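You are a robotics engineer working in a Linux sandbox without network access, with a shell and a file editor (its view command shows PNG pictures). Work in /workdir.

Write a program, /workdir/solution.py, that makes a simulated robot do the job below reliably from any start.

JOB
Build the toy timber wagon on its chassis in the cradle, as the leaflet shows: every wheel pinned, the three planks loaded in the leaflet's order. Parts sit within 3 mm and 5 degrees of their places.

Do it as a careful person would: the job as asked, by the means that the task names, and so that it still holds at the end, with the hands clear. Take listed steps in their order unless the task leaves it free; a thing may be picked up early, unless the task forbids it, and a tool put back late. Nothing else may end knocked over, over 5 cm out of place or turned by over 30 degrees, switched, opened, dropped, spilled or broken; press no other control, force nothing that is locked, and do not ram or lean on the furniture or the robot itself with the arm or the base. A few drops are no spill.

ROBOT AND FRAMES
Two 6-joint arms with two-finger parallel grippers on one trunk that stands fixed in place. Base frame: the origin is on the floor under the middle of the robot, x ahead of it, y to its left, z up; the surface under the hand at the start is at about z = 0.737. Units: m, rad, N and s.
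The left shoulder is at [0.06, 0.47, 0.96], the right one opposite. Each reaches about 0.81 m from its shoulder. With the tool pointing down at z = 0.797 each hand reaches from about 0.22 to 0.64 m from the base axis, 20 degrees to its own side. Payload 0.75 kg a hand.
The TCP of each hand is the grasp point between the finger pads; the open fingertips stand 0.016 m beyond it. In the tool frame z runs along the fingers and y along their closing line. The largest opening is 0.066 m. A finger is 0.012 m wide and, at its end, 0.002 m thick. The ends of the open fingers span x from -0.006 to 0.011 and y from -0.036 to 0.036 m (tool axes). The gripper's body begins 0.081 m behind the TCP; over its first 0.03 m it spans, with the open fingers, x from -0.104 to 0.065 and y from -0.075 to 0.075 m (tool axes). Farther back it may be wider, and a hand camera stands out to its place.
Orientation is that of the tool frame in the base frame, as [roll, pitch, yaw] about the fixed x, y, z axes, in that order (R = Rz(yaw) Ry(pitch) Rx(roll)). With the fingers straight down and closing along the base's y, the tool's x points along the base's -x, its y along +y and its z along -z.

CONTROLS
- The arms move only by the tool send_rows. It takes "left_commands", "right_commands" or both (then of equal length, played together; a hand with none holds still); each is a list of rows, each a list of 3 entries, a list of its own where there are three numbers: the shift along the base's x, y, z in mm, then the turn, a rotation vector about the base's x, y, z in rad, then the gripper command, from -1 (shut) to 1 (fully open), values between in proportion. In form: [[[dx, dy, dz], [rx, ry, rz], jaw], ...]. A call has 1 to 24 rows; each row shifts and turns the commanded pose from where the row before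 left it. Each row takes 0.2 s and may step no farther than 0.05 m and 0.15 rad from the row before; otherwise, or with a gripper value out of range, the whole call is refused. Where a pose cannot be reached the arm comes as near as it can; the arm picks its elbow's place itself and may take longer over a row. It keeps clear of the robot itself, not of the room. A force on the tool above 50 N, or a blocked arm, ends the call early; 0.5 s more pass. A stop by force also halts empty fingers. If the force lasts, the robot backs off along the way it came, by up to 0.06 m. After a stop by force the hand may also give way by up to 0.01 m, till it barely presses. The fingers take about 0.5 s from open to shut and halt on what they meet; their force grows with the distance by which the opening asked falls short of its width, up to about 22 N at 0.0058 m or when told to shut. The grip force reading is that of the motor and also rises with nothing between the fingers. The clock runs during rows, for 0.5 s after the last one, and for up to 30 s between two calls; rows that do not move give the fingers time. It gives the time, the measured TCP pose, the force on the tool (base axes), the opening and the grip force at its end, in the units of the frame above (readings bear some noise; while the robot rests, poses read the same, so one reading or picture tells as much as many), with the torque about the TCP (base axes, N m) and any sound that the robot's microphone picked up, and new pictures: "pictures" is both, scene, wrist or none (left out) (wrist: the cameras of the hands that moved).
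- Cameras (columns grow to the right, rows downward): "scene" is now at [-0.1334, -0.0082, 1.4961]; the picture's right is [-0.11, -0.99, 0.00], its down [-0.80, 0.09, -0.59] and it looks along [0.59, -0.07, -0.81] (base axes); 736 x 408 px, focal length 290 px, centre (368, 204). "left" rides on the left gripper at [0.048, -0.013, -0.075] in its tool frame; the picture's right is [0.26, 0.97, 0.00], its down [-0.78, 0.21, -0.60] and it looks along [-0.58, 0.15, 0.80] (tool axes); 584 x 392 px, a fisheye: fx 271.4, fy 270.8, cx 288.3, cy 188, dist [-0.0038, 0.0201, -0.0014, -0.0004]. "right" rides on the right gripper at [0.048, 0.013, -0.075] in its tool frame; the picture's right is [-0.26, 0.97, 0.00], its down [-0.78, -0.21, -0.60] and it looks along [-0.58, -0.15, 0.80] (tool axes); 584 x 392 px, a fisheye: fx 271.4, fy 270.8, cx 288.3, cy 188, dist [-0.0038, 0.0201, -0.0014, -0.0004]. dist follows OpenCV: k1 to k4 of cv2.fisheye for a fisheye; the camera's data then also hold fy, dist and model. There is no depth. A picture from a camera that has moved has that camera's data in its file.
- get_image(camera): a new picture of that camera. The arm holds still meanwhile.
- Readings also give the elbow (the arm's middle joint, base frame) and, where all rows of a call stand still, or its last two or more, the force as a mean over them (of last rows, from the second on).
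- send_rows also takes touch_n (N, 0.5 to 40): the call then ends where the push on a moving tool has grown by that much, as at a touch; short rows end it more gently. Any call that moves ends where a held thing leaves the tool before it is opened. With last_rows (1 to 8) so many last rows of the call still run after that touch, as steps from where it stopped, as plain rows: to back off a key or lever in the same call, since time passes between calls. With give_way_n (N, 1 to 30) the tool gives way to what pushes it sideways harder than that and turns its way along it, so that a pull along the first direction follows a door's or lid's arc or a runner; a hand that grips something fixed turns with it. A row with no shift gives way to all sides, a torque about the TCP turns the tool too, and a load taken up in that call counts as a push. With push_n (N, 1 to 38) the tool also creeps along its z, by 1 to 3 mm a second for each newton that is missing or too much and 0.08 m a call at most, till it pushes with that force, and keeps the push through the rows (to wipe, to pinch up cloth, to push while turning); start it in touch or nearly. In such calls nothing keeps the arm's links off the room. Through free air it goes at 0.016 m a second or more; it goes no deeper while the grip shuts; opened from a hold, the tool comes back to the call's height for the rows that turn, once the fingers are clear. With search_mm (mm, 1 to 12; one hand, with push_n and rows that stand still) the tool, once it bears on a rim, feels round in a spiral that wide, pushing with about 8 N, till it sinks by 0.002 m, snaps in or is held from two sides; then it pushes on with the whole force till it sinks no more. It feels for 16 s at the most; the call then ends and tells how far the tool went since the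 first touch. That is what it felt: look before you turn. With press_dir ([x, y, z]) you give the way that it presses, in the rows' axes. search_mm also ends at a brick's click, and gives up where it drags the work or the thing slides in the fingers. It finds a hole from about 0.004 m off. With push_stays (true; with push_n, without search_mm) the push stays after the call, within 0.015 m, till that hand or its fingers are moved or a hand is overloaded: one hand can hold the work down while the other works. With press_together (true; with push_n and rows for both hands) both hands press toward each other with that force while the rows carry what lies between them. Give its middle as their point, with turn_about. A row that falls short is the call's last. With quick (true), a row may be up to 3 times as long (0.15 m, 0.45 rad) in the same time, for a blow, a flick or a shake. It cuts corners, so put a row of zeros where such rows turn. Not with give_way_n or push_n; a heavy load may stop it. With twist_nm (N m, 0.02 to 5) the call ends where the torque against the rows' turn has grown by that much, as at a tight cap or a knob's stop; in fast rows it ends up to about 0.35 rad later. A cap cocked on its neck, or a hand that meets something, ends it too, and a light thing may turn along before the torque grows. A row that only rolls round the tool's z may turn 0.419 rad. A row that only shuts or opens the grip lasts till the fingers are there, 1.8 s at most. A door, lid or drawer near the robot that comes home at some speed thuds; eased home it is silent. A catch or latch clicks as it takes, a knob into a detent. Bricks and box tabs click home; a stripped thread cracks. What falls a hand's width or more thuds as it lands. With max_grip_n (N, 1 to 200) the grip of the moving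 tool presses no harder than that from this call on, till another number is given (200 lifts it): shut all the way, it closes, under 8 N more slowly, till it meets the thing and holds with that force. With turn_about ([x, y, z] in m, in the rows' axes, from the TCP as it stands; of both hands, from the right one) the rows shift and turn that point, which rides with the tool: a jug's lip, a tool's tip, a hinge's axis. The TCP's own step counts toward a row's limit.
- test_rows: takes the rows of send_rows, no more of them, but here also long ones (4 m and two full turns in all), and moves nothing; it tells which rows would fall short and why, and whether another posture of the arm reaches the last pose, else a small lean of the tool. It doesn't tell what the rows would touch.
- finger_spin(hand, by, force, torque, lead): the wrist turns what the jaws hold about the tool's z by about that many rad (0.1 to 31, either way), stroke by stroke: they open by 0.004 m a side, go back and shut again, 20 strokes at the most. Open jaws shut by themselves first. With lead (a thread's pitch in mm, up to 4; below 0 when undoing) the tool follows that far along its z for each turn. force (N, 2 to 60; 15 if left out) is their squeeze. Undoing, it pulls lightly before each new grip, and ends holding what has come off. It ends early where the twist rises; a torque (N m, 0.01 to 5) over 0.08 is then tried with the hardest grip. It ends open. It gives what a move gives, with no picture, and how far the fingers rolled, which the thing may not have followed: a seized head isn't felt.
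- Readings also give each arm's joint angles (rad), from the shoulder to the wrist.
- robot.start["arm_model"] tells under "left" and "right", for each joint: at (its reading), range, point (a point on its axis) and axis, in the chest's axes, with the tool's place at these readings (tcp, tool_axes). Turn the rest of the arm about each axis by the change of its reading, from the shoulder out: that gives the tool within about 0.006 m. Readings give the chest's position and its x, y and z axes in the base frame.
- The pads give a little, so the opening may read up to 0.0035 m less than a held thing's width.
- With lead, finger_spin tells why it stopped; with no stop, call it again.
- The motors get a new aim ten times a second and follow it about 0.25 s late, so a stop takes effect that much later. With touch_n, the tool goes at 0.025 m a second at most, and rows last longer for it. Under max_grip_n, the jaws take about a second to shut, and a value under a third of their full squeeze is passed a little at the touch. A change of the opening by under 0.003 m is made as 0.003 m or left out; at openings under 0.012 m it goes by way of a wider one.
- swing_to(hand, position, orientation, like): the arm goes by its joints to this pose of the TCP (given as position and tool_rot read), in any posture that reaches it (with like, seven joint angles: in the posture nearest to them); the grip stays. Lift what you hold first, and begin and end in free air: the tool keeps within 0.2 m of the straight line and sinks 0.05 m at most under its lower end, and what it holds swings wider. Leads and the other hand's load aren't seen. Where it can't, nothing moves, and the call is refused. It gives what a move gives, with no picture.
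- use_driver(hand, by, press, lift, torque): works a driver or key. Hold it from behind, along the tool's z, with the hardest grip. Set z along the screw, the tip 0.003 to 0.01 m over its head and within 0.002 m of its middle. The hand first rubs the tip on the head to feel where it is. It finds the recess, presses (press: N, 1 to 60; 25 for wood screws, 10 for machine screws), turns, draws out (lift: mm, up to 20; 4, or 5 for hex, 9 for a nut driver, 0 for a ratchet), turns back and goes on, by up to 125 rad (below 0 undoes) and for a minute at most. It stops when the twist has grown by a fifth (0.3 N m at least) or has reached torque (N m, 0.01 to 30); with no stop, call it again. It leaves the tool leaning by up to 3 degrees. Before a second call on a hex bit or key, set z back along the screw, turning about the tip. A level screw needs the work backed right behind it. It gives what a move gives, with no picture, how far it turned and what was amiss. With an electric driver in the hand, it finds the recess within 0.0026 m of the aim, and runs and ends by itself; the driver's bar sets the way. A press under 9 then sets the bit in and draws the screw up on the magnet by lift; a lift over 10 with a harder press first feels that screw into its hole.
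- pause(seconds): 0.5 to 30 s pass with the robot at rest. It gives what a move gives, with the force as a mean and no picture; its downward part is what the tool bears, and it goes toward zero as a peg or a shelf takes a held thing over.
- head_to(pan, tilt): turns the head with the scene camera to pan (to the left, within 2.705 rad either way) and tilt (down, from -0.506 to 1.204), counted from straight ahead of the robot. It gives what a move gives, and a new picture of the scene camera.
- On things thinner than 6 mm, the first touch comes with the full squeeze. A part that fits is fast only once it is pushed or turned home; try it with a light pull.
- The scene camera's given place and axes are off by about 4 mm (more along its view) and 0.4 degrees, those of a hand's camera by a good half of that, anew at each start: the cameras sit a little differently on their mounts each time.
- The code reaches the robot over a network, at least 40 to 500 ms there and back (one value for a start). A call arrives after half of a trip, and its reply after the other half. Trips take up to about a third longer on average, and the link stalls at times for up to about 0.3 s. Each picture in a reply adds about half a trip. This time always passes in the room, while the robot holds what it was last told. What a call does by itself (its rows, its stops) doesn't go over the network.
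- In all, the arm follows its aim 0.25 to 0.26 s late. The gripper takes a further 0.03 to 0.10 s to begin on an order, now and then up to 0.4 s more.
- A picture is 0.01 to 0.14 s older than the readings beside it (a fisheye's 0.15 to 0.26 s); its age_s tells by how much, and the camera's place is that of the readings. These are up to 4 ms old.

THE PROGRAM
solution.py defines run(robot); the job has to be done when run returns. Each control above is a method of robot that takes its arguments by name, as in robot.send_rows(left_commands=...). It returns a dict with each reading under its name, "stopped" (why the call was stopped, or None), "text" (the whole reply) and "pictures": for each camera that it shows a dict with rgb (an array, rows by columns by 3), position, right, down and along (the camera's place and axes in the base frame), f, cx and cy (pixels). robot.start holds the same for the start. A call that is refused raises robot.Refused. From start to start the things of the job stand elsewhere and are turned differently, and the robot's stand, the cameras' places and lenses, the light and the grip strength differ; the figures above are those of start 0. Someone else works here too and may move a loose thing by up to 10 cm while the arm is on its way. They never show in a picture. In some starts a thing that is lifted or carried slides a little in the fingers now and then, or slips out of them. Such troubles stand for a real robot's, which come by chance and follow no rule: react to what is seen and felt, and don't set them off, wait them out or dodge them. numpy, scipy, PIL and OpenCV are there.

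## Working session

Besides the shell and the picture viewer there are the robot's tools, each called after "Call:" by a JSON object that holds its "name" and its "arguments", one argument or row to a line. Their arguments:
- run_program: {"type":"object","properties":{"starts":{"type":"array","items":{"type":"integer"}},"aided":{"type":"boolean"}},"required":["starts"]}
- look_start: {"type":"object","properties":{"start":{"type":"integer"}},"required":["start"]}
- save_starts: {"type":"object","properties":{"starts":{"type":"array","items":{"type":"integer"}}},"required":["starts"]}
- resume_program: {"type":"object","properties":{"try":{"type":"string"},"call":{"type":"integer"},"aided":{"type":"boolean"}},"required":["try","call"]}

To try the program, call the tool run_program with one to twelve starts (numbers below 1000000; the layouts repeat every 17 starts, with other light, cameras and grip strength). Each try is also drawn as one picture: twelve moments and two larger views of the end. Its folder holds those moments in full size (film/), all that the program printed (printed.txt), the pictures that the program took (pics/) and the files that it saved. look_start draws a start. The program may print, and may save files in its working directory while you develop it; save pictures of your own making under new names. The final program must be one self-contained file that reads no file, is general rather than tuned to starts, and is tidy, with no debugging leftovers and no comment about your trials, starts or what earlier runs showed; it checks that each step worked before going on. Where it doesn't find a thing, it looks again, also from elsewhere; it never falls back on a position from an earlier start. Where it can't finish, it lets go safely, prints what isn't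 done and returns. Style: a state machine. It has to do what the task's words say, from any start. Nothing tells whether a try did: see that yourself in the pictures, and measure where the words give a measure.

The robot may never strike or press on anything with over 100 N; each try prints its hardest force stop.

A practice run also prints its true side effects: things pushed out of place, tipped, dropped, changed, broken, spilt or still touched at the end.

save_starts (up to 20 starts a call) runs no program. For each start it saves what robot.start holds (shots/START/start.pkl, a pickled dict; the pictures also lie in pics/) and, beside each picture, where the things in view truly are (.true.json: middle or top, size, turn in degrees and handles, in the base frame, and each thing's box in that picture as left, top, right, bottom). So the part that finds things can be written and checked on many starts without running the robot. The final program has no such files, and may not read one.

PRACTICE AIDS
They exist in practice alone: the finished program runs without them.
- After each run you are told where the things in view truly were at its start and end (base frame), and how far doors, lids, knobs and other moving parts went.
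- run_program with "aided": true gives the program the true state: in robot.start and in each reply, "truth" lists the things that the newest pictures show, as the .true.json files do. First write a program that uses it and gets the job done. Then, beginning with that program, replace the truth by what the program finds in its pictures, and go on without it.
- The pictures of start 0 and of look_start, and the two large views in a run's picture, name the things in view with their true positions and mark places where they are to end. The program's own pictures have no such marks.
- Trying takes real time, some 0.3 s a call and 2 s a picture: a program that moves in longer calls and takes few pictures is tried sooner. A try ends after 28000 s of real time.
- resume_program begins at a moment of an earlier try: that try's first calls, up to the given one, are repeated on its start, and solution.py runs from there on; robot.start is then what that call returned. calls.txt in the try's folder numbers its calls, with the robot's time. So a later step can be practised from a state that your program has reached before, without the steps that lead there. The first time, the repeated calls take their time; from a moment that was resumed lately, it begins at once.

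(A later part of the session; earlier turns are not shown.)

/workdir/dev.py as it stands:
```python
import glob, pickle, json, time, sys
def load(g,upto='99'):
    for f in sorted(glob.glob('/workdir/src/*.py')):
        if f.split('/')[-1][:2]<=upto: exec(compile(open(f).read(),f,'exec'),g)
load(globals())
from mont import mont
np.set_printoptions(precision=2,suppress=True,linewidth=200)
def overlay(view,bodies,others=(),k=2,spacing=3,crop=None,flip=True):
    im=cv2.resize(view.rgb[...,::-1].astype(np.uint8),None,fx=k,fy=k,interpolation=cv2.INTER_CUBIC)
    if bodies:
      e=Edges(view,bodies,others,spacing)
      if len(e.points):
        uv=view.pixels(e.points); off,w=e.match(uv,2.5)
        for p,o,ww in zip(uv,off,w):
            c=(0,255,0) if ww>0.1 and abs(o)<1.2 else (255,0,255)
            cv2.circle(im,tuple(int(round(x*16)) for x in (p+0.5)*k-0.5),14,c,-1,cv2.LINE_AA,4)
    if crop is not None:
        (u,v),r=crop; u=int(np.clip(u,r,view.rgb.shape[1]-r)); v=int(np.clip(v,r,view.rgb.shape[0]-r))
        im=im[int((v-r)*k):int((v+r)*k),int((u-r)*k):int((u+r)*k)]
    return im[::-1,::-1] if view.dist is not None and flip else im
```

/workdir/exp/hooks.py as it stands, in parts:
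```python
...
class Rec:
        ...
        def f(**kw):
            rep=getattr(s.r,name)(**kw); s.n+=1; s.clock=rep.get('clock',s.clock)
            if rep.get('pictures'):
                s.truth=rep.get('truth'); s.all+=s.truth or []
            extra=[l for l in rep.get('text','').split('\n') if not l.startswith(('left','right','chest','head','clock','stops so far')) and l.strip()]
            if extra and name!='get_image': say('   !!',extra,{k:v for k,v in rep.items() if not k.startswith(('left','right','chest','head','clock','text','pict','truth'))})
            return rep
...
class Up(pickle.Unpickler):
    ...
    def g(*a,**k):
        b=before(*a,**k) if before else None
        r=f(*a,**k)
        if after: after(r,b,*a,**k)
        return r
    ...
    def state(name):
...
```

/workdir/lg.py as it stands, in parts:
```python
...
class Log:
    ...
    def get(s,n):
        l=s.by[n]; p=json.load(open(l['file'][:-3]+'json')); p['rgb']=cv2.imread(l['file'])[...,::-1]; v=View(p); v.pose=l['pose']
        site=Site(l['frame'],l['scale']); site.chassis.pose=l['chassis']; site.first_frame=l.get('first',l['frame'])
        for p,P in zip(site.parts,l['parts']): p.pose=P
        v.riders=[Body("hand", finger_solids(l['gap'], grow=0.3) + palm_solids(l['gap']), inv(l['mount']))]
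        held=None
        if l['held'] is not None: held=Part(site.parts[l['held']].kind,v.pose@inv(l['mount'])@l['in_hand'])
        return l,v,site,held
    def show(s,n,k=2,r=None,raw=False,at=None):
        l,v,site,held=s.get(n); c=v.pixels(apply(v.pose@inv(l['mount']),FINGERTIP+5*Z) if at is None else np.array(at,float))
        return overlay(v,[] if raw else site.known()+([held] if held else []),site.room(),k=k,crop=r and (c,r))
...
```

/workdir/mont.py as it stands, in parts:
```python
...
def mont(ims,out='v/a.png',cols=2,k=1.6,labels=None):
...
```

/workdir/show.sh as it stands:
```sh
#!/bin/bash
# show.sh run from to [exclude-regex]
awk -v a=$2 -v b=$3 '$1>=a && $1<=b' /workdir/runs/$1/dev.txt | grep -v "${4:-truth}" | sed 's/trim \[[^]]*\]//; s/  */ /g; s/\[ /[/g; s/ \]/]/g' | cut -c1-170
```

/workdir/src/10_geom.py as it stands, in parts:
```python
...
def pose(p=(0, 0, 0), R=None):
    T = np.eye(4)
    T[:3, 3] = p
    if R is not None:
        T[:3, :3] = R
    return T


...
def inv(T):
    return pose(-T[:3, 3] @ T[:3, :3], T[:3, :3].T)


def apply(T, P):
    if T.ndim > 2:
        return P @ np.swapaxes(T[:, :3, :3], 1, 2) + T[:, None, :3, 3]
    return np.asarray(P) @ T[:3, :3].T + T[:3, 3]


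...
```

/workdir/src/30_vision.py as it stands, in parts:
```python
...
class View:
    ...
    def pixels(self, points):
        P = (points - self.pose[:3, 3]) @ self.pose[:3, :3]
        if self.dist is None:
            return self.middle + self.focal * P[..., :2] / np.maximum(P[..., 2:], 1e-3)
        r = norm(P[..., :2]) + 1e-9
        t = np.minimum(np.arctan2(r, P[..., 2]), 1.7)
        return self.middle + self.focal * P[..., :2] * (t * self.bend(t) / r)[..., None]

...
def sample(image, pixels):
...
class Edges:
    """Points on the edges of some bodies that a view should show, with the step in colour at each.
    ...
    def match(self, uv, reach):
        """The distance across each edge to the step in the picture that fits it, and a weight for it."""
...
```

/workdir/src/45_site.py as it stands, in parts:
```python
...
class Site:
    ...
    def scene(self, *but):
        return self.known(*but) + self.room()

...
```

View /workdir/v/a.png

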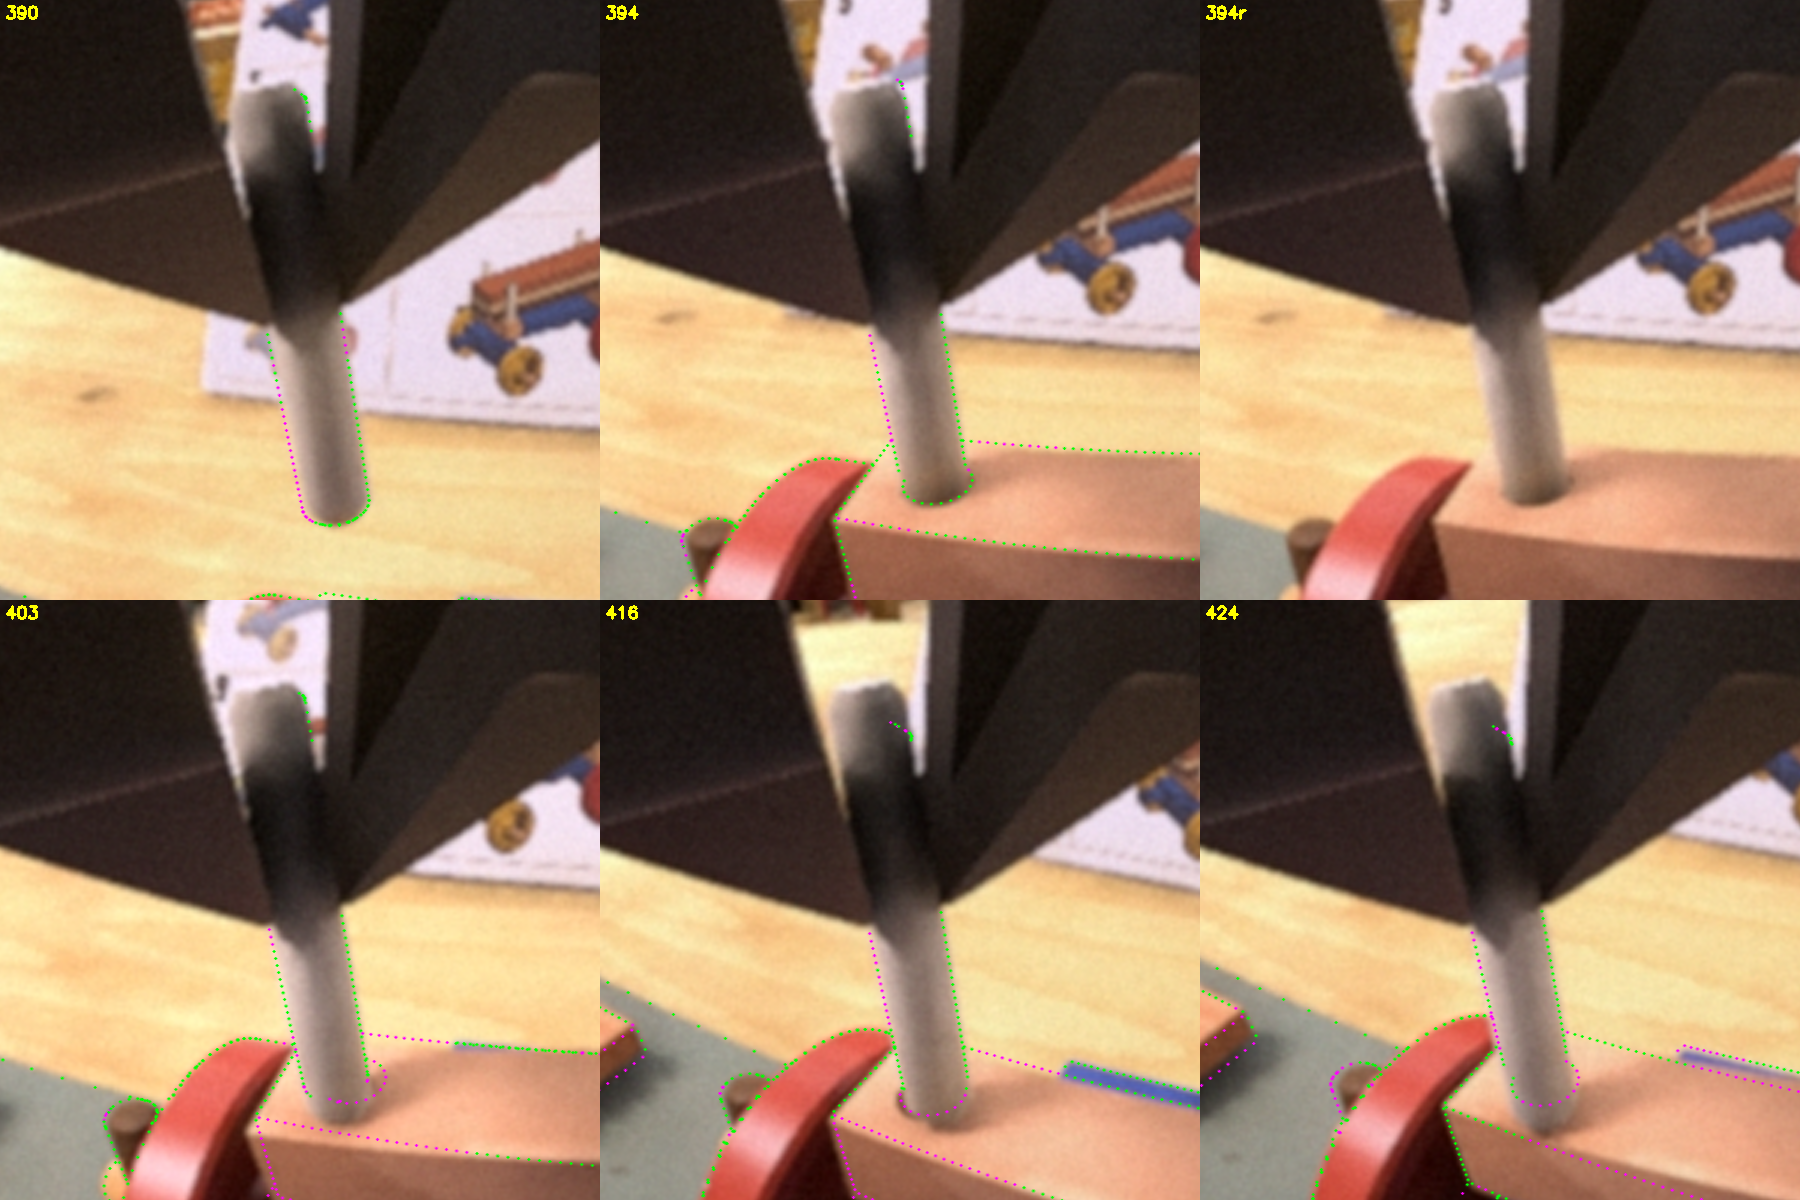

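```bash
cd /workdir && cat > t34.py <<'E'
import re,glob,numpy as np
np.set_printoptions(precision=1,suppress=True,linewidth=200)
for d in sorted(glob.glob('data/logs/01[45]*')):
    last=None; state=''
    for l in open(d+'/dev.txt'):
        m=re.match(r'(\d+)    (\S.*?) \[.* -> ',l)
        if m: name=m[2]; last=None
        m=re.match(r'\d+ == (\w+)',l)
        if m: state=m[1]
        m=re.match(r'(\d+)    watch (.*) fix .* inhand \[(.*?)\] gap (\S+)',l)
        if m:
            v=np.array(m[3].split(),float); f=m[2].split()
            dv=v-(last if last is not None else 0)
            if (abs(dv)>((.8,.8,.8,2,2,2) if last is not None else (2.5,2.5,2.5,4,4,4))).any() and not(d.endswith('18') and int(m[1])>440):
                print(d[-11:].replace('_start',':').split('/')[-1],m[1],name[:7],state[:6],f[1],max(f[2:]),str(dv[[0,2,4]]).replace('  ',' '))
            last=v
E
python3 t34.py | awk '{a=a $0 " | "} NR%2==0{print a; a=""} END{print a}'
```

```text
014:0 314 linchpi pick 0.00/0 0.97/111 [4.8 2.4 0.8] | 014:0 421 stake carry 0.75/60 0.89/68 [ 1.5 2.3 -4.3] | 
014:1 367 linchpi insert 0.78/49 0.98/47 [ 0.4 0.1 -2.6] | 014:13 264 linchpi pick 0.95/61 1.00/69 [-0.9 3.2 0.2] | 
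014:14 554 linchpi press 0.82/33 1.00/25 [-0.2 -1.5 3.2] | 014:14 556 linchpi press 0.48/12 1.00/23 [ 0.3 -1.7 5.1] | 
014:14 558 linchpi press 0.60/13 1.00/25 [ 0.3 1.3 -5.7] | 014:2 159 small w insert 0.77/105 0.90/126 [0. 1.2 0.1] | 
014:2 200 large w carry 0.15/19 0.94/151 [0.3 2.5 0.8] | 014:2 399 stake insert 0.78/27 0.93/30 [-1.9 0.1 -3.5] | 
014:2 402 stake insert 0.72/42 0.93/36 [ 1.  1.5 -1.7] | 014:2 406 stake put_as 0.48/20 0.88/42 [ 0.2 -1.2 6.7] | 
014:2 445 stake pick 0.42/17 0.81/32 [-1.6 -0.9 -4.4] | 014:2 455 stake press 0.71/17 0.94/21 [-1.7 0.7 0. ] | 
014:2 469 stake carry 0.78/45 0.99/57 [ 0.3 -1.4 -2. ] | 014:2 589 reddish pick 0.99/120 0.99/121 [-1.  4.4 -0.2] | 
014:2 603 reddish insert 0.32/38 0.97/117 [-1.3 1. -2.4] | 014:2 617 reddish put_as 0.43/53 0.99/121 [-1.1 1.2 -2.3] | 
014:2 633 reddish pick 1.00/135 0.99/135 [-2.  4.9 0.4] | 014:5 165 bolster put_as 0.51/83 0.97/152 [ 0.1 0.2 -3.9] | 
014:5 184 small w carry 0.37/53 0.92/139 [1.3 5.1 3.3] | 014:5 204 small w pick 0.61/84 0.96/154 [-1.2 4.  0. ] | 
014:5 274 linchpi carry 0.66/48 0.97/59 [-1.  1.7 1.2] | 014:5 314 linchpi put_as 0.86/75 1.00/87 [-0.4 1.6 -0.1] | 
014:8 336 linchpi pick 1.00/61 1.00/62 [3.6 0.3 0.3] | 015:18 176 large w carry 0.38/60 0.91/125 [0.5 3.6 2.1] | 
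015:18 218 linchpi pick 0.00/0 1.00/29 [-2.6 0.2 -0.8] | 015:18 241 linchpi carry 0.42/25 0.98/62 [ 0.9 0.9 -2.4] | 
015:18 299 linchpi pick 0.86/59 0.93/67 [-3.1 2.4 0.4] | 015:18 368 bolster carry 0.35/95 0.95/255 [0.7 1.8 0.2] | 
015:18 390 stake carry 0.54/43 0.68/53 [ 0.7 0.5 -2.3] | 015:18 394 stake insert 0.55/26 0.69/30 [-2.1 -0.2 -3.3] | 
015:18 397 stake insert 0.53/46 0.76/46 [ 0.9 1.2 -2.5] | 015:18 406 stake carry 0.58/50 0.74/65 [ 3.1 3.5 -0.5] | 
015:18 420 stake press 0.69/38 0.84/45 [-0.9 1.5 -2.9] | 015:18 428 stake put_as 0.18/9 0.74/19 [ -1.7 -0.6 -51.6] | 
015:18 431 stake put_as 0.13/3 0.86/61 [15.9 14. 31.2] | 015:21 407 stake pick 0.54/34 0.83/43 [-0.8 -1.4 -5. ] | 
015:21 410 stake carry 0.69/59 0.87/75 [ 0.3 0.9 -2.3] | 015:21 468 dark pl pick 0.65/78 0.96/105 [-9.9 -3.3 -0.7] | 
015:21 476 dark pl press 0.46/54 0.74/86 [0.8 2.7 4.7] | 015:21 479 dark pl press 0.52/36 0.87/54 [ 0.5 -2.1 -2.2] | 
015:25 126 bolster put_as 0.87/194 0.99/205 [ 0.1 0.1 -0.1] | 015:25 216 large w insert 0.80/108 0.93/126 [ 0.  1.1 -0.2] | 
015:25 255 linchpi pick 0.87/41 1.00/44 [0.2 2.7 1.5] | 015:26 371 stake insert 0.58/23 0.72/35 [-10.8 -0.8 19.6] | 
015:26 374 stake carry 0.57/16 0.70/15 [-4.7 -2.6 -7.6] | 015:26 379 stake insert 0.27/8 0.78/19 [-2.3 -3.6 -7.3] | 
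015:26 384 stake insert 0.27/10 0.82/32 [ 1.4 -5.8 -13. ] | 015:26 387 stake put_as 0.35/12 0.96/55 [15.8 14.5 7.7] | 
015:28 235 small w insert 0.70/103 0.88/132 [0.1 1.2 0.2] | 015:28 317 large w carry 0.72/103 0.92/129 [-0.2 1.4 -0.4] | 
015:28 378 linchpi pick 0.60/60 0.92/91 [-0.6 -3.4 0.1] | 015:3 264 linchpi pick 0.52/51 0.96/99 [ 2.9 -0.5 2.1] | 
015:3 400 stake press 0.70/17 0.83/22 [ 1.4 0.9 -0.5] | 015:3 422 stake press 0.72/31 0.84/35 [-0.9 0.5 -1.5] | 
015:30 279 linchpi press 0.60/44 0.82/44 [ 0. -1.2 3.8] | 015:30 352 small w pick 0.45/279 0.89/122 [-2.8 2.9 -1. ] | 
015:31 151 small w insert 0.64/89 0.83/112 [-0.3 2.3 -0.8] | 015:31 487 dark pl pick 0.62/76 0.91/103 [-12.2 -5.1 -0.3] | 
015:31 490 dark pl carry 0.64/34 0.98/54 [-0.5 1.6 -3.1] | 015:31 496 dark pl press 0.50/59 0.75/87 [0.6 3.2 5. ] | 
015:31 504 dark pl press 0.56/40 0.92/62 [ 0.6 -2.5 -1.8] | 015:7 383 stake insert 0.58/55 0.88/51 [-2.7 5.2 -5.3] | 
015:7 399 stake carry 0.71/63 0.96/88 [2.8 4.5 2.3] | 015:7 415 stake put_as 0.52/32 0.91/53 [-3.1 -7.1 9.3] | 
015:7 437 stake insert 0.50/26 0.89/43 [-1.2 2.5 -8.7] | 015:7 440 stake insert 0.56/54 0.78/74 [ 1.2 -0.6 8. ] | 
015:7 444 stake insert 0.58/31 0.91/48 [-1.8 0.8 -7.5] | 015:7 447 stake insert 0.57/53 0.70/66 [ 1.2 -0.7 7.5] | 
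```

```bash
cd /workdir && cat > t35.py <<'E'
from lg import *
ims=[];lab=[]
for a in sys.argv[4:]:
    r,ns=a.split(':'); g=Log('data/logs/'+r if '_' in r else 'data/logs/015_start'+r)
    for n in ns.split(','):
        ims.append(g.show(int(n.rstrip('r')),float(sys.argv[2]),int(sys.argv[3]) or None,n.endswith('r'))); lab.append(r+':'+n)
mont(ims,cols=int(sys.argv[1]),k=1,labels=lab)
E
./show.sh 015_start7 376 400 " mv " | grep -v == ; ./show.sh 015_start26 360 388 " mv " | grep -v ==; python3 t35.py 4 2.2 100 7:380,383,399,437 26:368,371,374,384
```

```text
377 watch 0.95/336 0.80/58 0.82/58 fix [-0.2 1.2 -0.4] inhand [-0.4 -0.1 1.2 -0. -0.9 0.] gap 8.4 F [-1.1 0.4 -1.5]
380 watch 0.94/345 0.52/46 0.69/60 0.70/61 0.40/28 0.55/41 0.53/32 0.27/8 0.65/54 fix [-0.9 0.2 0.5] inhand [0.1 -0.4 0.8 0.1 -2.2 0.1] gap 8.4 F [-4.1 -3.6 0.6]
380 off [2.3 0.3 43.7 1. -1.2 0.3] depth 14.6 0.99/152
383 watch 0.77/425 0.58/55 0.69/68 0.88/51 fix [-1. 0.2 0.3] inhand [-2.6 -0.6 6. 0.6 -7.5 -0.2] gap 8.4 F [-2.8 -2.9 1.5]
383 off [7.6 9.3 12.7 4.1 -3.9 -0.] depth 14.6 0.59/179
388 watch 0.88/554 0.87/61 0.82/74 fix [-1.3 0.1 0.5] inhand [-2.6 -0.6 6. 0.6 -7.5 -0.2] gap 8.4 F [1. 1.6 1.3]
388 off [1.9 2.1 12.9 0.5 -0.7 0.2] depth 14.6 0.88/315
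393 watch 0.87/550 0.91/64 0.77/67 fix [-1.5 -0. 0.3] inhand [-2.6 -0.6 6. 0.6 -7.5 -0.2] gap 8.4 F [-1.5 0.4 -0.4]
393 off [2.1 1.1 13. 0.5 -0.3 0.4] depth 14.6 0.81/296
396 watch 0.86/540 0.86/62 0.77/67 fix [-1.5 0.1 0.4] inhand [-2.6 -0.6 6. 0.6 -7.5 -0.2] gap 8.4 F [-1.6 -0.1 1.4]
396 off [2.6 0. 13. 0.5 -0.1 0.1] depth 14.6 0.80/295
396 ## SETBACK the rear left stake does not go in
399 watch 0.88/407 0.71/63 0.96/88 fix [-1.3 0. -0.] inhand [0.2 -0.7 10.5 0.4 -5.2 0.1] gap 8.4 F [-1.3 -0.1 1.5]
399 off [1.4 -2. 39.4 -1.2 1.8 0.1] depth 14.6 0.84/192
361 sight 0.94/164 0.83/63 fix [1.1 0.4 -0.1] d [-0. -0.1 0.] [0. -0.1 -0.1] rel [20.1 0.2 18.7] F [1.3 0.3 1.9] true-seen [-1.8 -0.4 2.] tilt 0
365 watch 0.95/176 1.00/61 0.99/60 fix [0.6 0.6 -0.] inhand [1.1 -0.2 0.5 -0.1 0.5 0.1] gap 8.3 F [0.4 -0.1 -2.]
368 watch 0.95/337 0.79/61 0.82/64 fix [-1.8 2. -2.3] inhand [1.1 -0.2 0.5 -0.1 0.5 0.1] gap 8.3 F [-4.2 -3. 0.1]
368 off [-2.8 3.4 40.9 -0.3 0.3 0.4] depth 14.5 0.92/216
371 watch 0.85/395 0.58/23 0.61/25 0.57/23 0.62/25 0.61/23 0.72/35 fix [-0.7 1.2 -1.3] inhand [-9.7 -0. -0.3 -0.3 20.1 0.5] gap 8.3 F [-2.8 -1.2 -0.2]
371 off [-5.3 -3.5 18.4 -10.5 16.4 -0.8] depth 14.5 0.76/254
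371 ## SETBACK the right arm cannot go straight there
374 watch 1.00/105 0.57/16 0.53/12 0.67/7 0.70/15 0.00/0 0.49/14 0.00/0 0.00/0 fix [0.3 0.3 -0.3] inhand [-14.4 -0. -2.9 -0.2 12.5 0.4] gap 8.3 F [0.6 -0.4 0.7]
374 off [5.5 5.1 54. 6.8 -4.8 -0.3] depth 14.5 0.00/0
379 watch 0.70/325 0.27/8 0.68/17 0.04/0 0.74/16 0.76/14 0.78/19 0.00/0 0.49/5 fix [-1.4 0.7 1.1] inhand [-16.7 -0.4 -6.5 0.8 5.2 0.] gap 8.3 F [-1.9 -0.2 6.8]
379 off [3.5 4.9 26.5 6.8 -6. -0.7] depth 14.5 0.35/86
384 watch 0.80/427 0.27/10 0.52/12 0.82/32 fix [-1.6 0.7 1.7] inhand [-15.3 -0.7 -12.3 1.3 -7.8 0.3] gap 8.3 F [-2.9 -1.5 8.6]
384 off [4.7 4.9 31.3 13. -7.9 -0.3] depth 14.5 0.54/127
384 ## SETBACK the right arm cannot go straight there
387 watch 0.87/654 0.35/12 0.43/16 0.96/55 fix [-0.4 -2. -2.4] inhand [0.5 -0.7 2.2 0.4 -0.1 0.8] gap 8.3 F [-0.9 -2.6 0.7]
```

View /workdir/v/a.png

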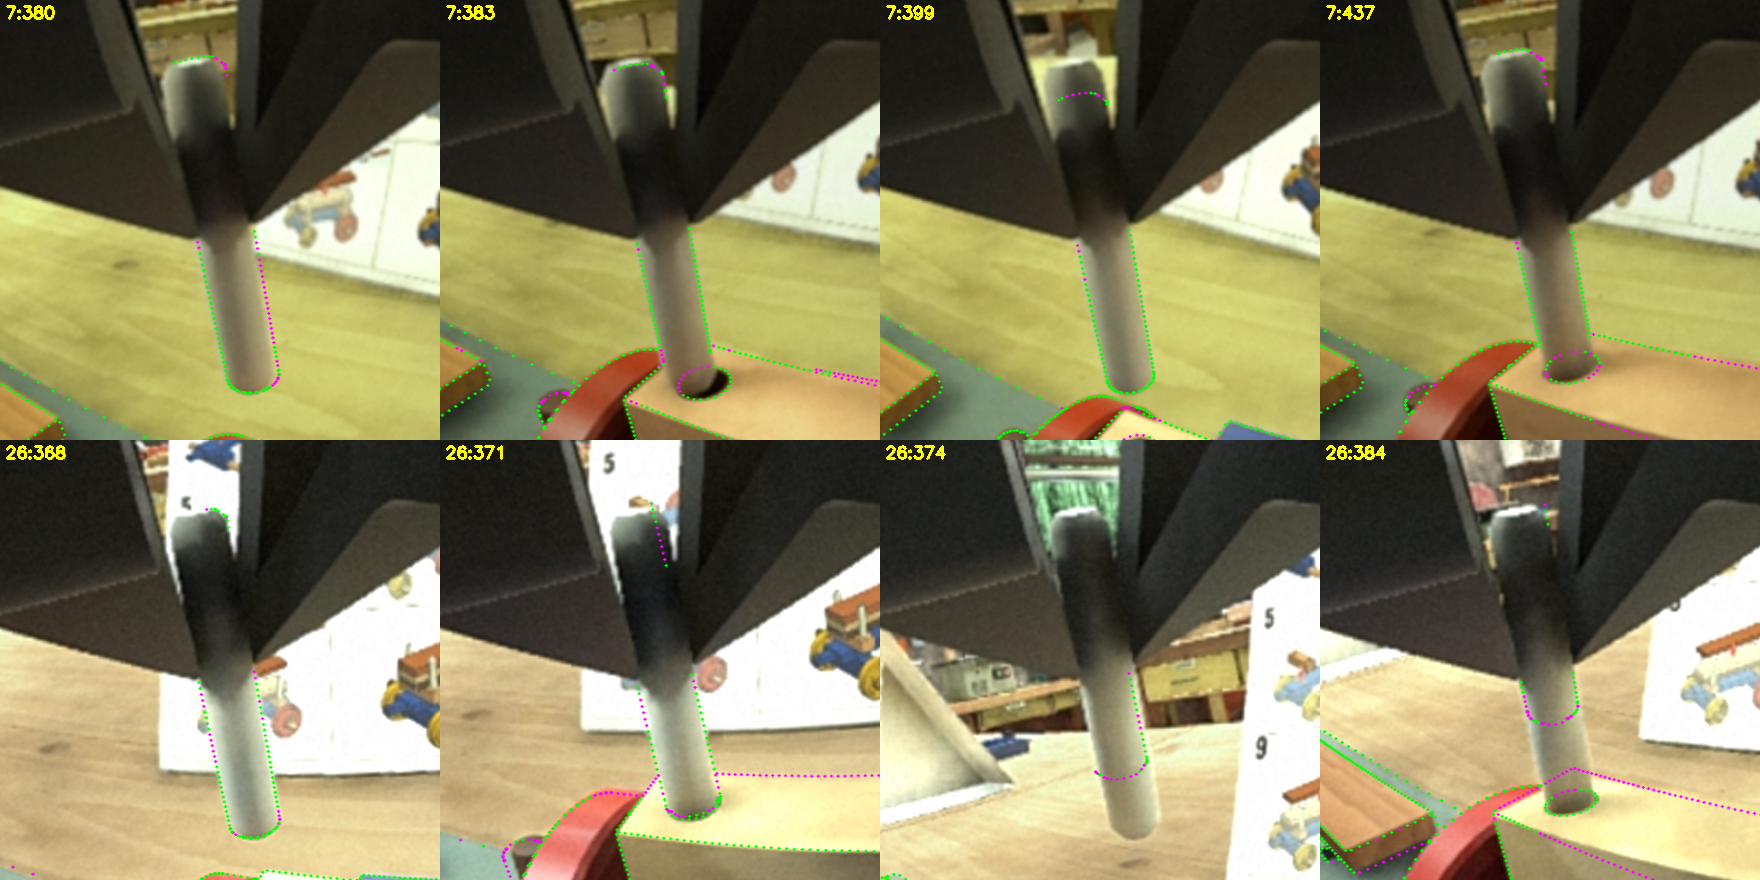

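```bash
cd /workdir && cat > t36.py <<'E'
from lg import *
R=[]
for d in sorted(glob.glob('data/logs/015*')):
    try: g=Log(d)
    except Exception: continue
    first_=None; rows=[]
    for l in g.L:
        if l['held'] is None or not 9<=l['held']<=12: first_=None; continue
        if first_ is None: first_=l['in_hand']; k=0
        k+=1
        if k>2 or 'file' not in l: continue
        _,v,site,held=g.get(l['n']); held.pose=v.pose@inv(l['mount'])@first_
        e=Edges(v,[held],site.scene(),2.5); uv=v.pixels(e.points)
        loc=apply(inv(held.pose),e.points); side=abs(loc[:,2])<28
        ax=v.pixels(apply(held.pose,loc*(0,0,1))); out=np.sign(((uv-ax)*e.across).sum(1)); lr=np.sign((uv-ax)[:,0])
        db=(sample(v.tint,uv+3*e.across)-sample(v.tint,uv-3*e.across))[:,0]*out
        res=[]; rgb=v.rgb
        for gam in (1,2.2):
            v.rgb=np.float32(255*(rgb/255)**gam); o,w=e.match(uv,3)
            res.append(np.mean([np.median((o*out)[side&(w>.1)&(lr==s)]) for s in (1,-1)]))
        rows.append((np.median(db[side]),*res))
    rows=np.array(sorted(rows)); print(d[-8:]); print(rows.T)
E
python3 t36.py 2>/dev/null
```

```text
_start10
[[-0.81 -0.68 -0.65 -0.58 -0.37  0.04  0.16  0.33]
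 [ 0.22  0.28  0.22  0.33  0.36 -0.46  0.22  0.01]
 [ 0.08  0.11  0.03  0.21  0.24 -0.45  0.25  0.11]]
_start18
[[-0.53 -0.49 -0.02  0.07  0.07  0.14  0.28  0.34  0.35  0.45]
 [ 0.17 -0.31  0.19  0.1  -0.2  -0.49 -1.21 -1.04 -1.14 -0.94]
 [-0.06 -0.41  0.23  0.23 -0.12 -0.34 -1.01 -0.9  -0.91 -0.7 ]]
_start21
[[-0.98 -0.88 -0.76 -0.51 -0.31 -0.29  0.04  0.07]
 [ 0.4   0.24  0.37  0.37  0.51  0.44 -0.4  -1.21]
 [ 0.05 -0.1   0.14  0.11  0.32  0.36 -0.49 -1.01]]
_start25
[[-0.63 -0.44 -0.23 -0.01  0.02  0.11  0.12  0.18]
 [ 0.29 -0.53  0.16  0.38 -0.11 -0.25 -1.31 -0.08]
 [ 0.08 -0.46  0.08  0.36 -0.09 -0.19 -1.23 -0.05]]
_start26
[[-0.67 -0.45 -0.3  -0.18 -0.15 -0.08 -0.05  0.1   0.11  0.16]
 [ 0.34  0.46  0.36 -0.1   0.09  0.3  -0.22  0.03 -0.61  0.07]
 [ 0.2   0.26  0.26 -0.1   0.13  0.28 -0.19  0.07 -0.49  0.1 ]]
_start28
[]
5_start3
[[-0.48 -0.38 -0.19 -0.14 -0.07  0.07  0.08  0.21]
 [ 0.18 -0.05  0.37  0.24  0.21 -0.62  0.06 -0.19]
 [ 0.11  0.01  0.27  0.21  0.2  -0.58  0.13 -0.12]]
_start30
[]
_start31
[[-0.81 -0.71 -0.55 -0.53 -0.44 -0.3   0.01  0.07]
 [ 0.22  0.32  0.33  0.29  0.36  0.4   0.38 -0.17]
 [-0.06  0.06  0.1   0.07  0.19  0.25  0.39 -0.07]]
5_start7
[[-0.67 -0.65 -0.58 -0.38 -0.31 -0.27 -0.27 -0.23  0.05  0.2   0.2   0.72]
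 [ 0.34  0.32  0.39  0.39  0.41  0.45  0.03  0.3   0.08 -1.28 -1.42 -0.26]
 [ 0.04  0.03  0.08  0.24  0.25  0.29 -0.04  0.11  0.01 -1.18 -1.2  -0.26]]
```

```bash
cd /workdir && grep "stand.*plank" runs/015_start31/dev.txt; ./show.sh 015_start31 476 512 " mv " | grep -v == ; python3 t35.py 3 1.1 0 31:481,483,487,490,496,507
```

```text
30    stand dark plank 0.96/889 [ 0.   0.1 -0.1] [-0.1  0.   0. ]
30    stand pale plank 0.96/731 [-0.  -0.1 -0.2] [-0.1 -0.  -0. ]
30    stand reddish plank 0.94/806 [ 0.2  0.2 -0. ] [-0.   0.1  0.1]
477 seat front right stake 1 0.80/84 1.0 [-0.1 -0.6 1. 1. -0.4 -0.] True true-seen [3.5 1.7 -0.9] tilt 0
477 dark plank [-48.9 283.8 13.6] -> dark plank left cost 1.14 grip 9 open 56 toolz [-2.6 -0. -9.7]
481 sight 0.96/384 1.00/131 fix [-1.4 1.3 -1.] d [0.3 -0.2 -0.1] [-0.1 0.1 -0.5] rel [-9. -1.4 27.9] F [-1.9 1.6 -0.3] true-seen [2.9 1.3 1.7] tilt 0
483 sight 0.94/357 1.00/133 fix [-1.5 1.1 -1.2] d [-0. -0.1 -0.] [-0. 0. -0.1] rel [-4.5 -0.7 11.3] F [-1.9 1.3 0.6] true-seen [2.9 1.3 1.8] tilt 0
487 watch 0.96/324 0.62/76 0.60/73 0.91/103 fix [-1.2 1.2 -0.8] inhand [-12.2 0. -5.1 0.6 -0.3 0.] gap 41.8 F [-0.7 -0.4 -2.2]
490 watch 0.91/470 0.64/34 0.98/54 fix [-1.2 0.8 0.4] inhand [-12.7 0.2 -3.5 0.8 -3.4 -0.2] gap 41.8 F [-0.1 1.3 -0.2]
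490 off [-0.9 -0.4 76.5 -0.2 2.3 -0.] depth 47.9 0.87/234
494 watch 0.85/492 0.97/61 0.97/61 fix [-1.1 0.8 0.4] inhand [-12.7 0.2 -3.5 0.8 -3.4 -0.2] gap 41.8 F [-2.7 2.9 -1.2]
494 off [0.2 0. 40.1 0. -0. 0.2] depth 47.9 0.81/316
496 watch 0.88/533 0.50/59 0.75/87 fix [-1.4 1.1 0.2] inhand [-12.1 -0.3 -0.3 0.6 1.6 0.3] gap 41.8 F [-0. -1.2 5.2]
496 off [2.5 1.1 -1.8 -0.2 -5.8 -0.2] depth 47.9 0.86/403
501 watch 0.82/467 0.37/44 0.75/89 fix [-1.4 1. -0.] inhand [-11.8 -0.3 0.3 0.7 3.2 0.3] gap 41.8 F [-1.1 0.9 1.]
501 off [2.4 -0.2 1.3 -0.1 -2.4 0.4] depth 47.9 0.74/302
504 watch 0.83/455 0.56/40 0.92/62 fix [-1.6 1.2 0.1] inhand [-11.2 0.1 -2.2 0.7 1.4 -0.2] gap 41.8 F [0. 1.1 0.7]
504 off [1. -1.1 2.4 -0.5 1.3 0.5] depth 47.9 0.82/303
507 watch 0.88/476 0.76/54 0.52/62 fix [-1.5 0.7 -0.1] inhand [-11.2 0.1 -2.2 0.7 1.4 -0.2] gap 41.8 F [1.2 -2.2 1.3]
507 off [0.5 -1.2 0.2 -0.2 -0.1 0.1] depth 47.9 0.81/296
510 seat dark plank 1 0.56/71 1.1 [0. -1.1 0. 0. -0. 0.] True true-seen [13.8 1.9 -0.2] tilt 0
510 pale plank [-48.9 360.3 13.5] -> pale plank left cost 0.66 grip 13 open 56 toolz [-5. -0. -8.7]
```

View /workdir/v/a.png

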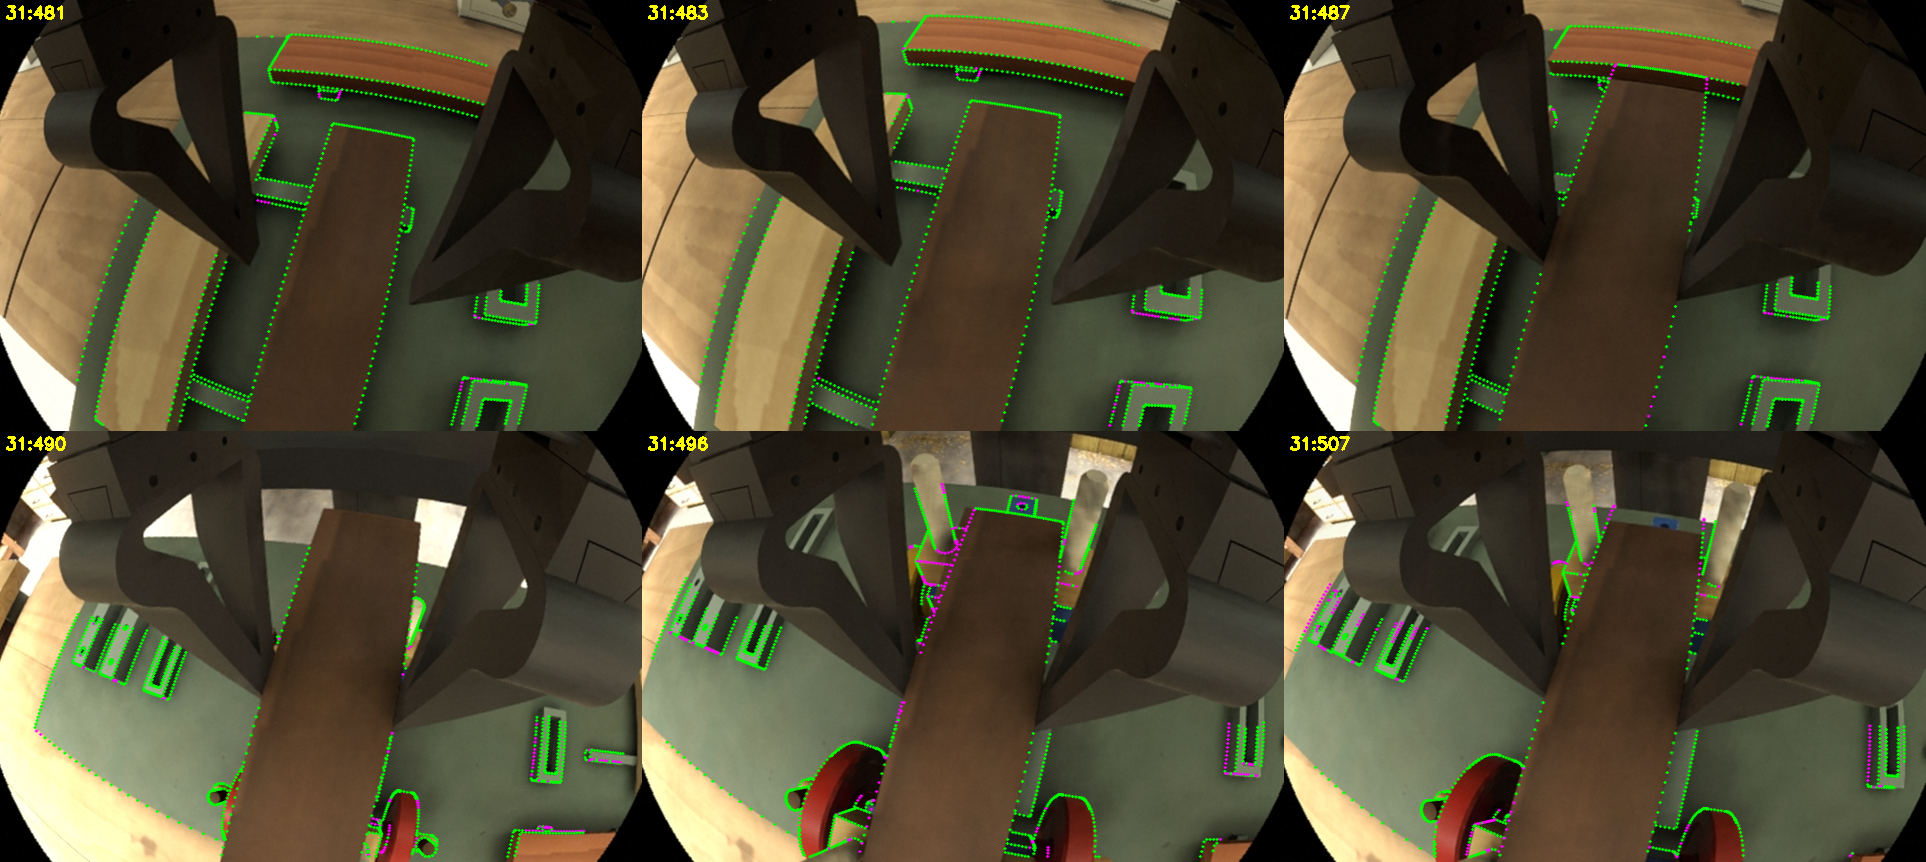

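```bash
cd /workdir && for s in 30 28; do echo "--- $s"; grep -n "SETBACK\|^[0-9]*    [a-z].* -> " runs/015_start$s/dev.txt | sed 's/^[0-9]*://; s/  */ /g' | cut -c1-130 | tail -32; done;  ./show.sh 015_start30 300 352 " mv " | grep -v "== [rc]" | head -50
```

```text
--- 30
106 linchpin [ 49. -110.5 5.8] -> None right cost 1.34 grip 43 open 24 toolz [ 2.5 -0.6 -9.7]
122 small wheel [ -99.3 -203.7 29.8] -> front right wheel right cost 0.74 grip 0 open 27 toolz [ -0.3 -0. -10. ]
141 small wheel [-99.4 203.7 29.9] -> front left wheel left cost 0.62 grip 0 open 27 toolz [ -0.3 -0. -10. ]
161 large wheel [ -0.1 -203.8 37.7] -> rear right wheel right cost 0.78 grip 0 open 27 toolz [ -0.3 -0. -10. ]
188 large wheel [ 0.1 203.7 37.7] -> rear left wheel left cost 0.23 grip 0 open 27 toolz [ -0.3 -0. -10. ]
209 linchpin [-129.1 -46.4 5.7] -> rear right linchpin right cost 1.79 grip 5 open 20 toolz [-2.5 4.6 -8.5]
232 linchpin [-145.5 -369.1 5.5] -> front right linchpin right cost 1.69 grip 4 open 20 toolz [ 4.7 -3.2 -8.2]
258 linchpin [-163.3 10.8 5.7] -> rear left linchpin left cost 4.11 grip 12 open 24 toolz [-2.6 -2.7 -9.3]
282 ## SETBACK no way was found to fit the front left linchpin
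282 ## SETBACK no way was found to fit the front left linchpin
312 ## SETBACK no way was found to fit the front left linchpin
312 ## SETBACK no way was found to fit the front left linchpin
342 small wheel [-37.3 -58.8 31.6] -> front right wheel right cost 1.36 grip 0 open 27 toolz [ 5. -0.1 -8.7]
375 ## SETBACK the front right wheel is not home
381 small wheel [-43.2 -57.4 30.7] -> None left cost 2.21 grip 0 open 27 toolz [ 7.6 1. -6.4]
393 ## SETBACK stopped in row 24 (left hand): the held thing left the tool; the commanded pose is now the measured one
--- 28
221 small wheel [ -97.1 -199. 29.2] -> front right wheel right cost 0.54 grip 0 open 27 toolz [ -0.3 -0. -10. ]
240 small wheel [-97.2 198.9 29.3] -> front left wheel left cost 0.53 grip 0 open 27 toolz [ -0.3 -0.1 -10. ]
261 large wheel [ -0.1 -199.2 37. ] -> rear right wheel right cost 0.57 grip 0 open 27 toolz [ -0.3 -0.1 -10. ]
282 large wheel [ 0.1 199. 36.9] -> rear left wheel left cost 0.26 grip 0 open 27 toolz [ -0.3 -0.1 -10. ]
291 ## SETBACK stopped in row 7 (left hand): the held thing left the tool; the commanded pose is now the measured one
306 large wheel [ -2.4 199.6 37.5] -> rear left wheel left cost 1.67 grip 0 open 27 toolz [ -0.4 -0.1 -10. ]
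325 linchpin [ 95.3 -229.4 5.5] -> rear right linchpin right cost 0.80 grip 4 open 24 toolz [ 3.6 -4.4 -8.2]
348 linchpin [ -63. -386.5 5.7] -> front right linchpin right cost 2.42 grip 4 open 20 toolz [ 5. 3.1 -8.1]
369 linchpin [ -84.7 -403.9 5.3] -> None right cost 1.10 grip 41 open 24 toolz [ 0. -0. -10.]
390 linchpin [-107.1 -116.1 5.6] -> None right cost 1.11 grip 42 open 24 toolz [ 0. -0. -10.]
407 linchpin [-105.8 -119.3 5.5] -> rear left linchpin left cost 1.06 grip 4 open 24 toolz [ 4. -4.1 -8.2]
429 linchpin [ 58.2 -294.4 5.5] -> None right cost 2.20 grip 41 open 20 toolz [-1.7 0. -9.8]
449 linchpin [-109.4 -121.1 5.6] -> front left linchpin left cost 1.08 grip 4 open 24 toolz [ 4. -4.1 -8.2]
471 bolster [-174.9 -200.5 10. ] -> rear bolster left cost 1.97 grip 23 open 34 toolz [-1. -6.3 -7.7]
300 look_at [-114.3 -337.9 40.5] 0.89/457
302 look_at [29.1 -96.9 43.7] 0.81/724
302 wagon x 1.1 0.83/462 0.88/303
302 seat front right wheel 1 0.94/156 2.6 [-0.1 -0.1 2.6 -0.2 -0.2 0.] True true-seen [1.9 2. -0.1] tilt 90
302 seat rear right wheel 1 0.88/142 0.1 [-0. -0.1 -0.2 -0.2 -0.3 -0.] True true-seen [1.5 3.4 -0.1] tilt 90
302 seat rear right linchpin 1 0.96/46 0.8 [0.5 -0.1 0.8 0.3 1.5 -0.] True true-seen [1.5 3.9 -0.2] tilt 4
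302 seat front right linchpin 1 0.88/45 0.6 [1. -0.7 0. 2.1 2.9 0.] True true-seen [1.6 2. 0.5] tilt 4
306 look_at [53.2 93.5 42.2] 0.89/857
306 seat front left wheel 1 0.96/168 0.8 [-0. 0. 0.8 0.2 -0.8 0.] True true-seen [0.5 1.9 -0.2] tilt 90
306 seat rear left wheel 1 0.95/156 0.2 [-0.2 0.1 0.1 -0.1 -0.3 0.] True true-seen [1.2 3.8 0.] tilt 90
306 seat rear left linchpin 1 0.92/46 0.1 [-0.2 0.1 -1.2 -0.4 -0.5 0.] True true-seen [-0.1 3.6 1.8] tilt 3
310 look_at [-37.3 -88.7 31.7] 0.92/1203
310 seat front right wheel 2 0.92/294 2.6 [0.4 -0.2 2.6 -0.3 -0.3 0.] True true-seen [2.2 2. -0.] tilt 90
312 look_at [-37.1 -88.7 31.6] 0.96/1206
312 seat front right wheel 3 0.95/492 2.6 [0.2 -0.2 2.6 -0.3 -0.2 0.] True true-seen [2.3 2. -0.] tilt 90
312 ## SETBACK no way was found to fit the front left linchpin
312 ## SETBACK no way was found to fit the front left linchpin
312 == look_around clock 793 cpu 92 board [-82.9 -51.1 0.]
315 look_at [-49.3 288.3 13.3] 0.96/767
317 look_at [106.6 268.7 13.8] 0.99/359
321 look_at [-157.6 -97.9 10.3] 0.94/1263
326 look_at [-176.3 86.1 10.] 0.93/1049
330 look_at [-114.7 -338. 40.5] 0.91/469
332 look_at [30.6 -97.6 43.5] 0.92/818
332 seat front right wheel 1 0.95/149 2.7 [0. -0. 2.7 -0.4 -0.2 0.] True true-seen [2.3 2.1 -0.2] tilt 90
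332 seat rear right wheel 1 0.91/148 0.0 [-0. -0. -0.2 0.1 -0.1 0.] True true-seen [2.1 3.4 -0.1] tilt 90
332 seat rear right linchpin 1 0.89/43 0.8 [0.4 -0.1 0.8 0.4 1.4 0.] True true-seen [2. 4. -0.2] tilt 4
332 seat front right linchpin 1 0.88/45 0.6 [1.1 -0.6 -0.4 1.9 3.3 0.] True true-seen [2.1 2. 0.9] tilt 4
336 look_at [52.8 93.6 41.7] 0.93/893
336 seat front left wheel 1 0.97/170 0.9 [-0.1 -0. 0.9 0.1 -0.9 0.] True true-seen [1. 1.8 -0.2] tilt 90
336 seat rear left wheel 1 0.96/154 0.2 [-0.2 0.1 0.1 -0. -0.2 0.] True true-seen [1.6 3.8 0.] tilt 90
336 seat rear left linchpin 1 0.84/43 0.1 [-0.2 0.1 -1.2 -0.3 -0.6 -0.] True true-seen [0.3 3.6 1.8] tilt 3
340 look_at [-37.6 -88.8 31.8] 0.92/1198
340 seat front right wheel 2 0.95/299 2.7 [0.2 -0.2 2.7 -0.3 -0.4 -0.] True true-seen [2.5 2.1 -0.] tilt 90
342 look_at [-37.4 -88.8 31.6] 0.95/1195
342 seat front right wheel 3 0.96/498 2.6 [0.1 -0.2 2.6 -0.4 -0.3 0.] True true-seen [2.5 2.1 0.] tilt 90
342 == pick clock 885 cpu 98 board [-82.9 -51.1 0.]
342 small wheel [-37.3 -58.8 31.6] -> front right wheel right cost 1.36 grip 0 open 27 toolz [5. -0.1 -8.7]
344 sight 0.92/808 0.89/172 fix [0.5 -0.4 -0.5] d [0.5 0. 0.6] [-0.1 0. -0.] rel [15.5 0.3 30.4] F [-1.8 -3.4 0.4] true-seen [2.6 2.1 0.1] tilt 90
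346 sight 0.93/735 0.88/183 fix [0.4 -0.5 -0.5] d [0. 0. -0.1] [-0. -0. 0.] rel [7.3 -1.2 15.8] F [0.4 -0.2 0.8] true-seen [2.6 2.1 0.] tilt 90
352 watch 0.53/373 0.45/279 0.46/286 0.54/382 0.54/383 0.89/121 0.89/122 fix [0.4 -0.5 -0.5] inhand [-2.8 -0. 2.9 -0. -1. 0.4] gap 12.9 F [5.4 3.7 -5.6]
```

```bash
cd /workdir && ./show.sh 015_start28 30 222 " mv " | grep "== \|ident\|SETB" | grep -v "== cho" | cut -c1-120 | head -40; ./show.sh 015_start28 471 999 " mv " | grep "== \|ident\|SETB\|!!" | cut -c1-120 | tail -20; cat runs/015_start28/printed.txt
```

```text
34 ident bolster 2 0.88 [-175.1 -200.3 9.9] tilt 0 true-seen [-4.2 0.2 1.] tilt 0
34 ident linchpin 12 0.82 [-65.7 -383.2 5.4] tilt 89 true-seen [-4.5 0.4 1.6] tilt 90
34 ident linchpin 12 0.85 [-88.7 -404.8 5.3] tilt 89 true-seen [-3.3 0.8 1.7] tilt 90
34 ident linchpin 12 0.80 [88.6 -234.1 5.4] tilt 89 true-seen [-4.5 1.1 1.5] tilt 90
34 ident linchpin 12 0.80 [45.7 -293.9 5.1] tilt 89 true-seen [44.6 63. 1.8] tilt 90
38 ident linchpin 2 0.91 [-88.8 -404.7 5.2] tilt 90 true-seen [-3.2 0.7 1.7] tilt 90
42 ident linchpin 2 0.88 [-65.9 -383.2 5.6] tilt 89 true-seen [-4.4 0.5 1.3] tilt 90
46 ident linchpin 2 0.87 [88.6 -234.1 5.5] tilt 89 true-seen [-4.6 1.1 1.5] tilt 90
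50 ident linchpin 2 0.74 [45.7 -294.1 5.2] tilt 89 true-seen [-4.1 0.8 1.8] tilt 90
50 == search clock 149 cpu 38 board [0. 0. 0.]
62 ident bolster 1 0.53 [-194.1 -284.5 -1.] tilt 89 true-seen [14.9 84.4 11.9] tilt 0
74 ident bolster 1 0.58 [141. -195.7 9.6] tilt 0 true-seen [-5.1 1.7 1.4] tilt 0
88 ident bolster 1 0.56 [-20. 23.3 76.8] tilt 34 true-seen [156. -217.4 -65.9] tilt 0
88 ident bolster 1 0.50 [-30.1 22.6 77.9] tilt 153 true-seen [-149.2 -222.7 -67.] tilt 0
100 ident bolster 1 0.49 [126.3 -229.3 37.1] tilt 42 true-seen [9.7 35.2 -26.1] tilt 0
114 ident bolster 1 0.48 [14.4 20. 74.8] tilt 73 true-seen [121.6 -214. -63.9] tilt 0
128 ident bolster 1 0.40 [-197.9 -393.4 26.3] tilt 102 true-seen [18.6 193.3 -15.4] tilt 0
131 == search clock 375 cpu 69 board [0. 0. 0.]
175 ident bolster 1 0.70 [-189.9 329.5 18.4] tilt 89 true-seen [10.6 -529.6 -7.5] tilt 0
191 == draw_near clock 566 cpu 91 board [0. 0. 0.]
221 == pick clock 636 cpu 95 board [-80.3 58. 0.1]
471 == choose clock 1173 cpu 148 board [-79.4 58.3 0.1]
471 == pick clock 1173 cpu 149 board [-79.4 58.3 0.1]
480 == carry clock 1189 cpu 149 board [-79.4 58.3 0.1]
482 == insert clock 1194 cpu 150 board [-79.4 58.3 0.1]
486 == press clock 1201 cpu 150 board [-79.4 58.3 0.1]
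488 == release clock 1204 cpu 151 board [-79.4 58.3 0.1]
491 == choose clock 1208 cpu 152 board [-79.4 58.3 0.1]
491 == search clock 1208 cpu 152 board [-79.4 58.3 0.1]
514 ident bolster 1 0.68 [142. -195.6 9.9] tilt 0 true-seen [-5.4 0.4 1.1] tilt 0
529 ident bolster 1 0.49 [-140.5 354.9 33.] tilt 69 true-seen [230.7 -355.4 41.9] tilt 0
546 ident bolster 1 0.43 [-39.7 16.2 72.1] tilt 157 true-seen [129.9 -16.7 2.8] tilt 0
550 ident bolster 1 0.42 [127.5 -185.3 29.9] tilt 44 true-seen [9.1 -9.9 -19.] tilt 0
559 == choose clock 1416 cpu 173 board [-79.4 57.5 0.1]
559 == close clock 1416 cpu 173 board [-79.4 57.5 0.1]
Setback: stopped in row 7 (left hand): the held thing left the tool; the commanded pose is now the measured one
Not done: front bolster, rear left stake, rear right stake, front left stake, front right stake, dark plank, pale plank, reddish plank
seated 9 calls 583 clock 1478 cpu 176
```

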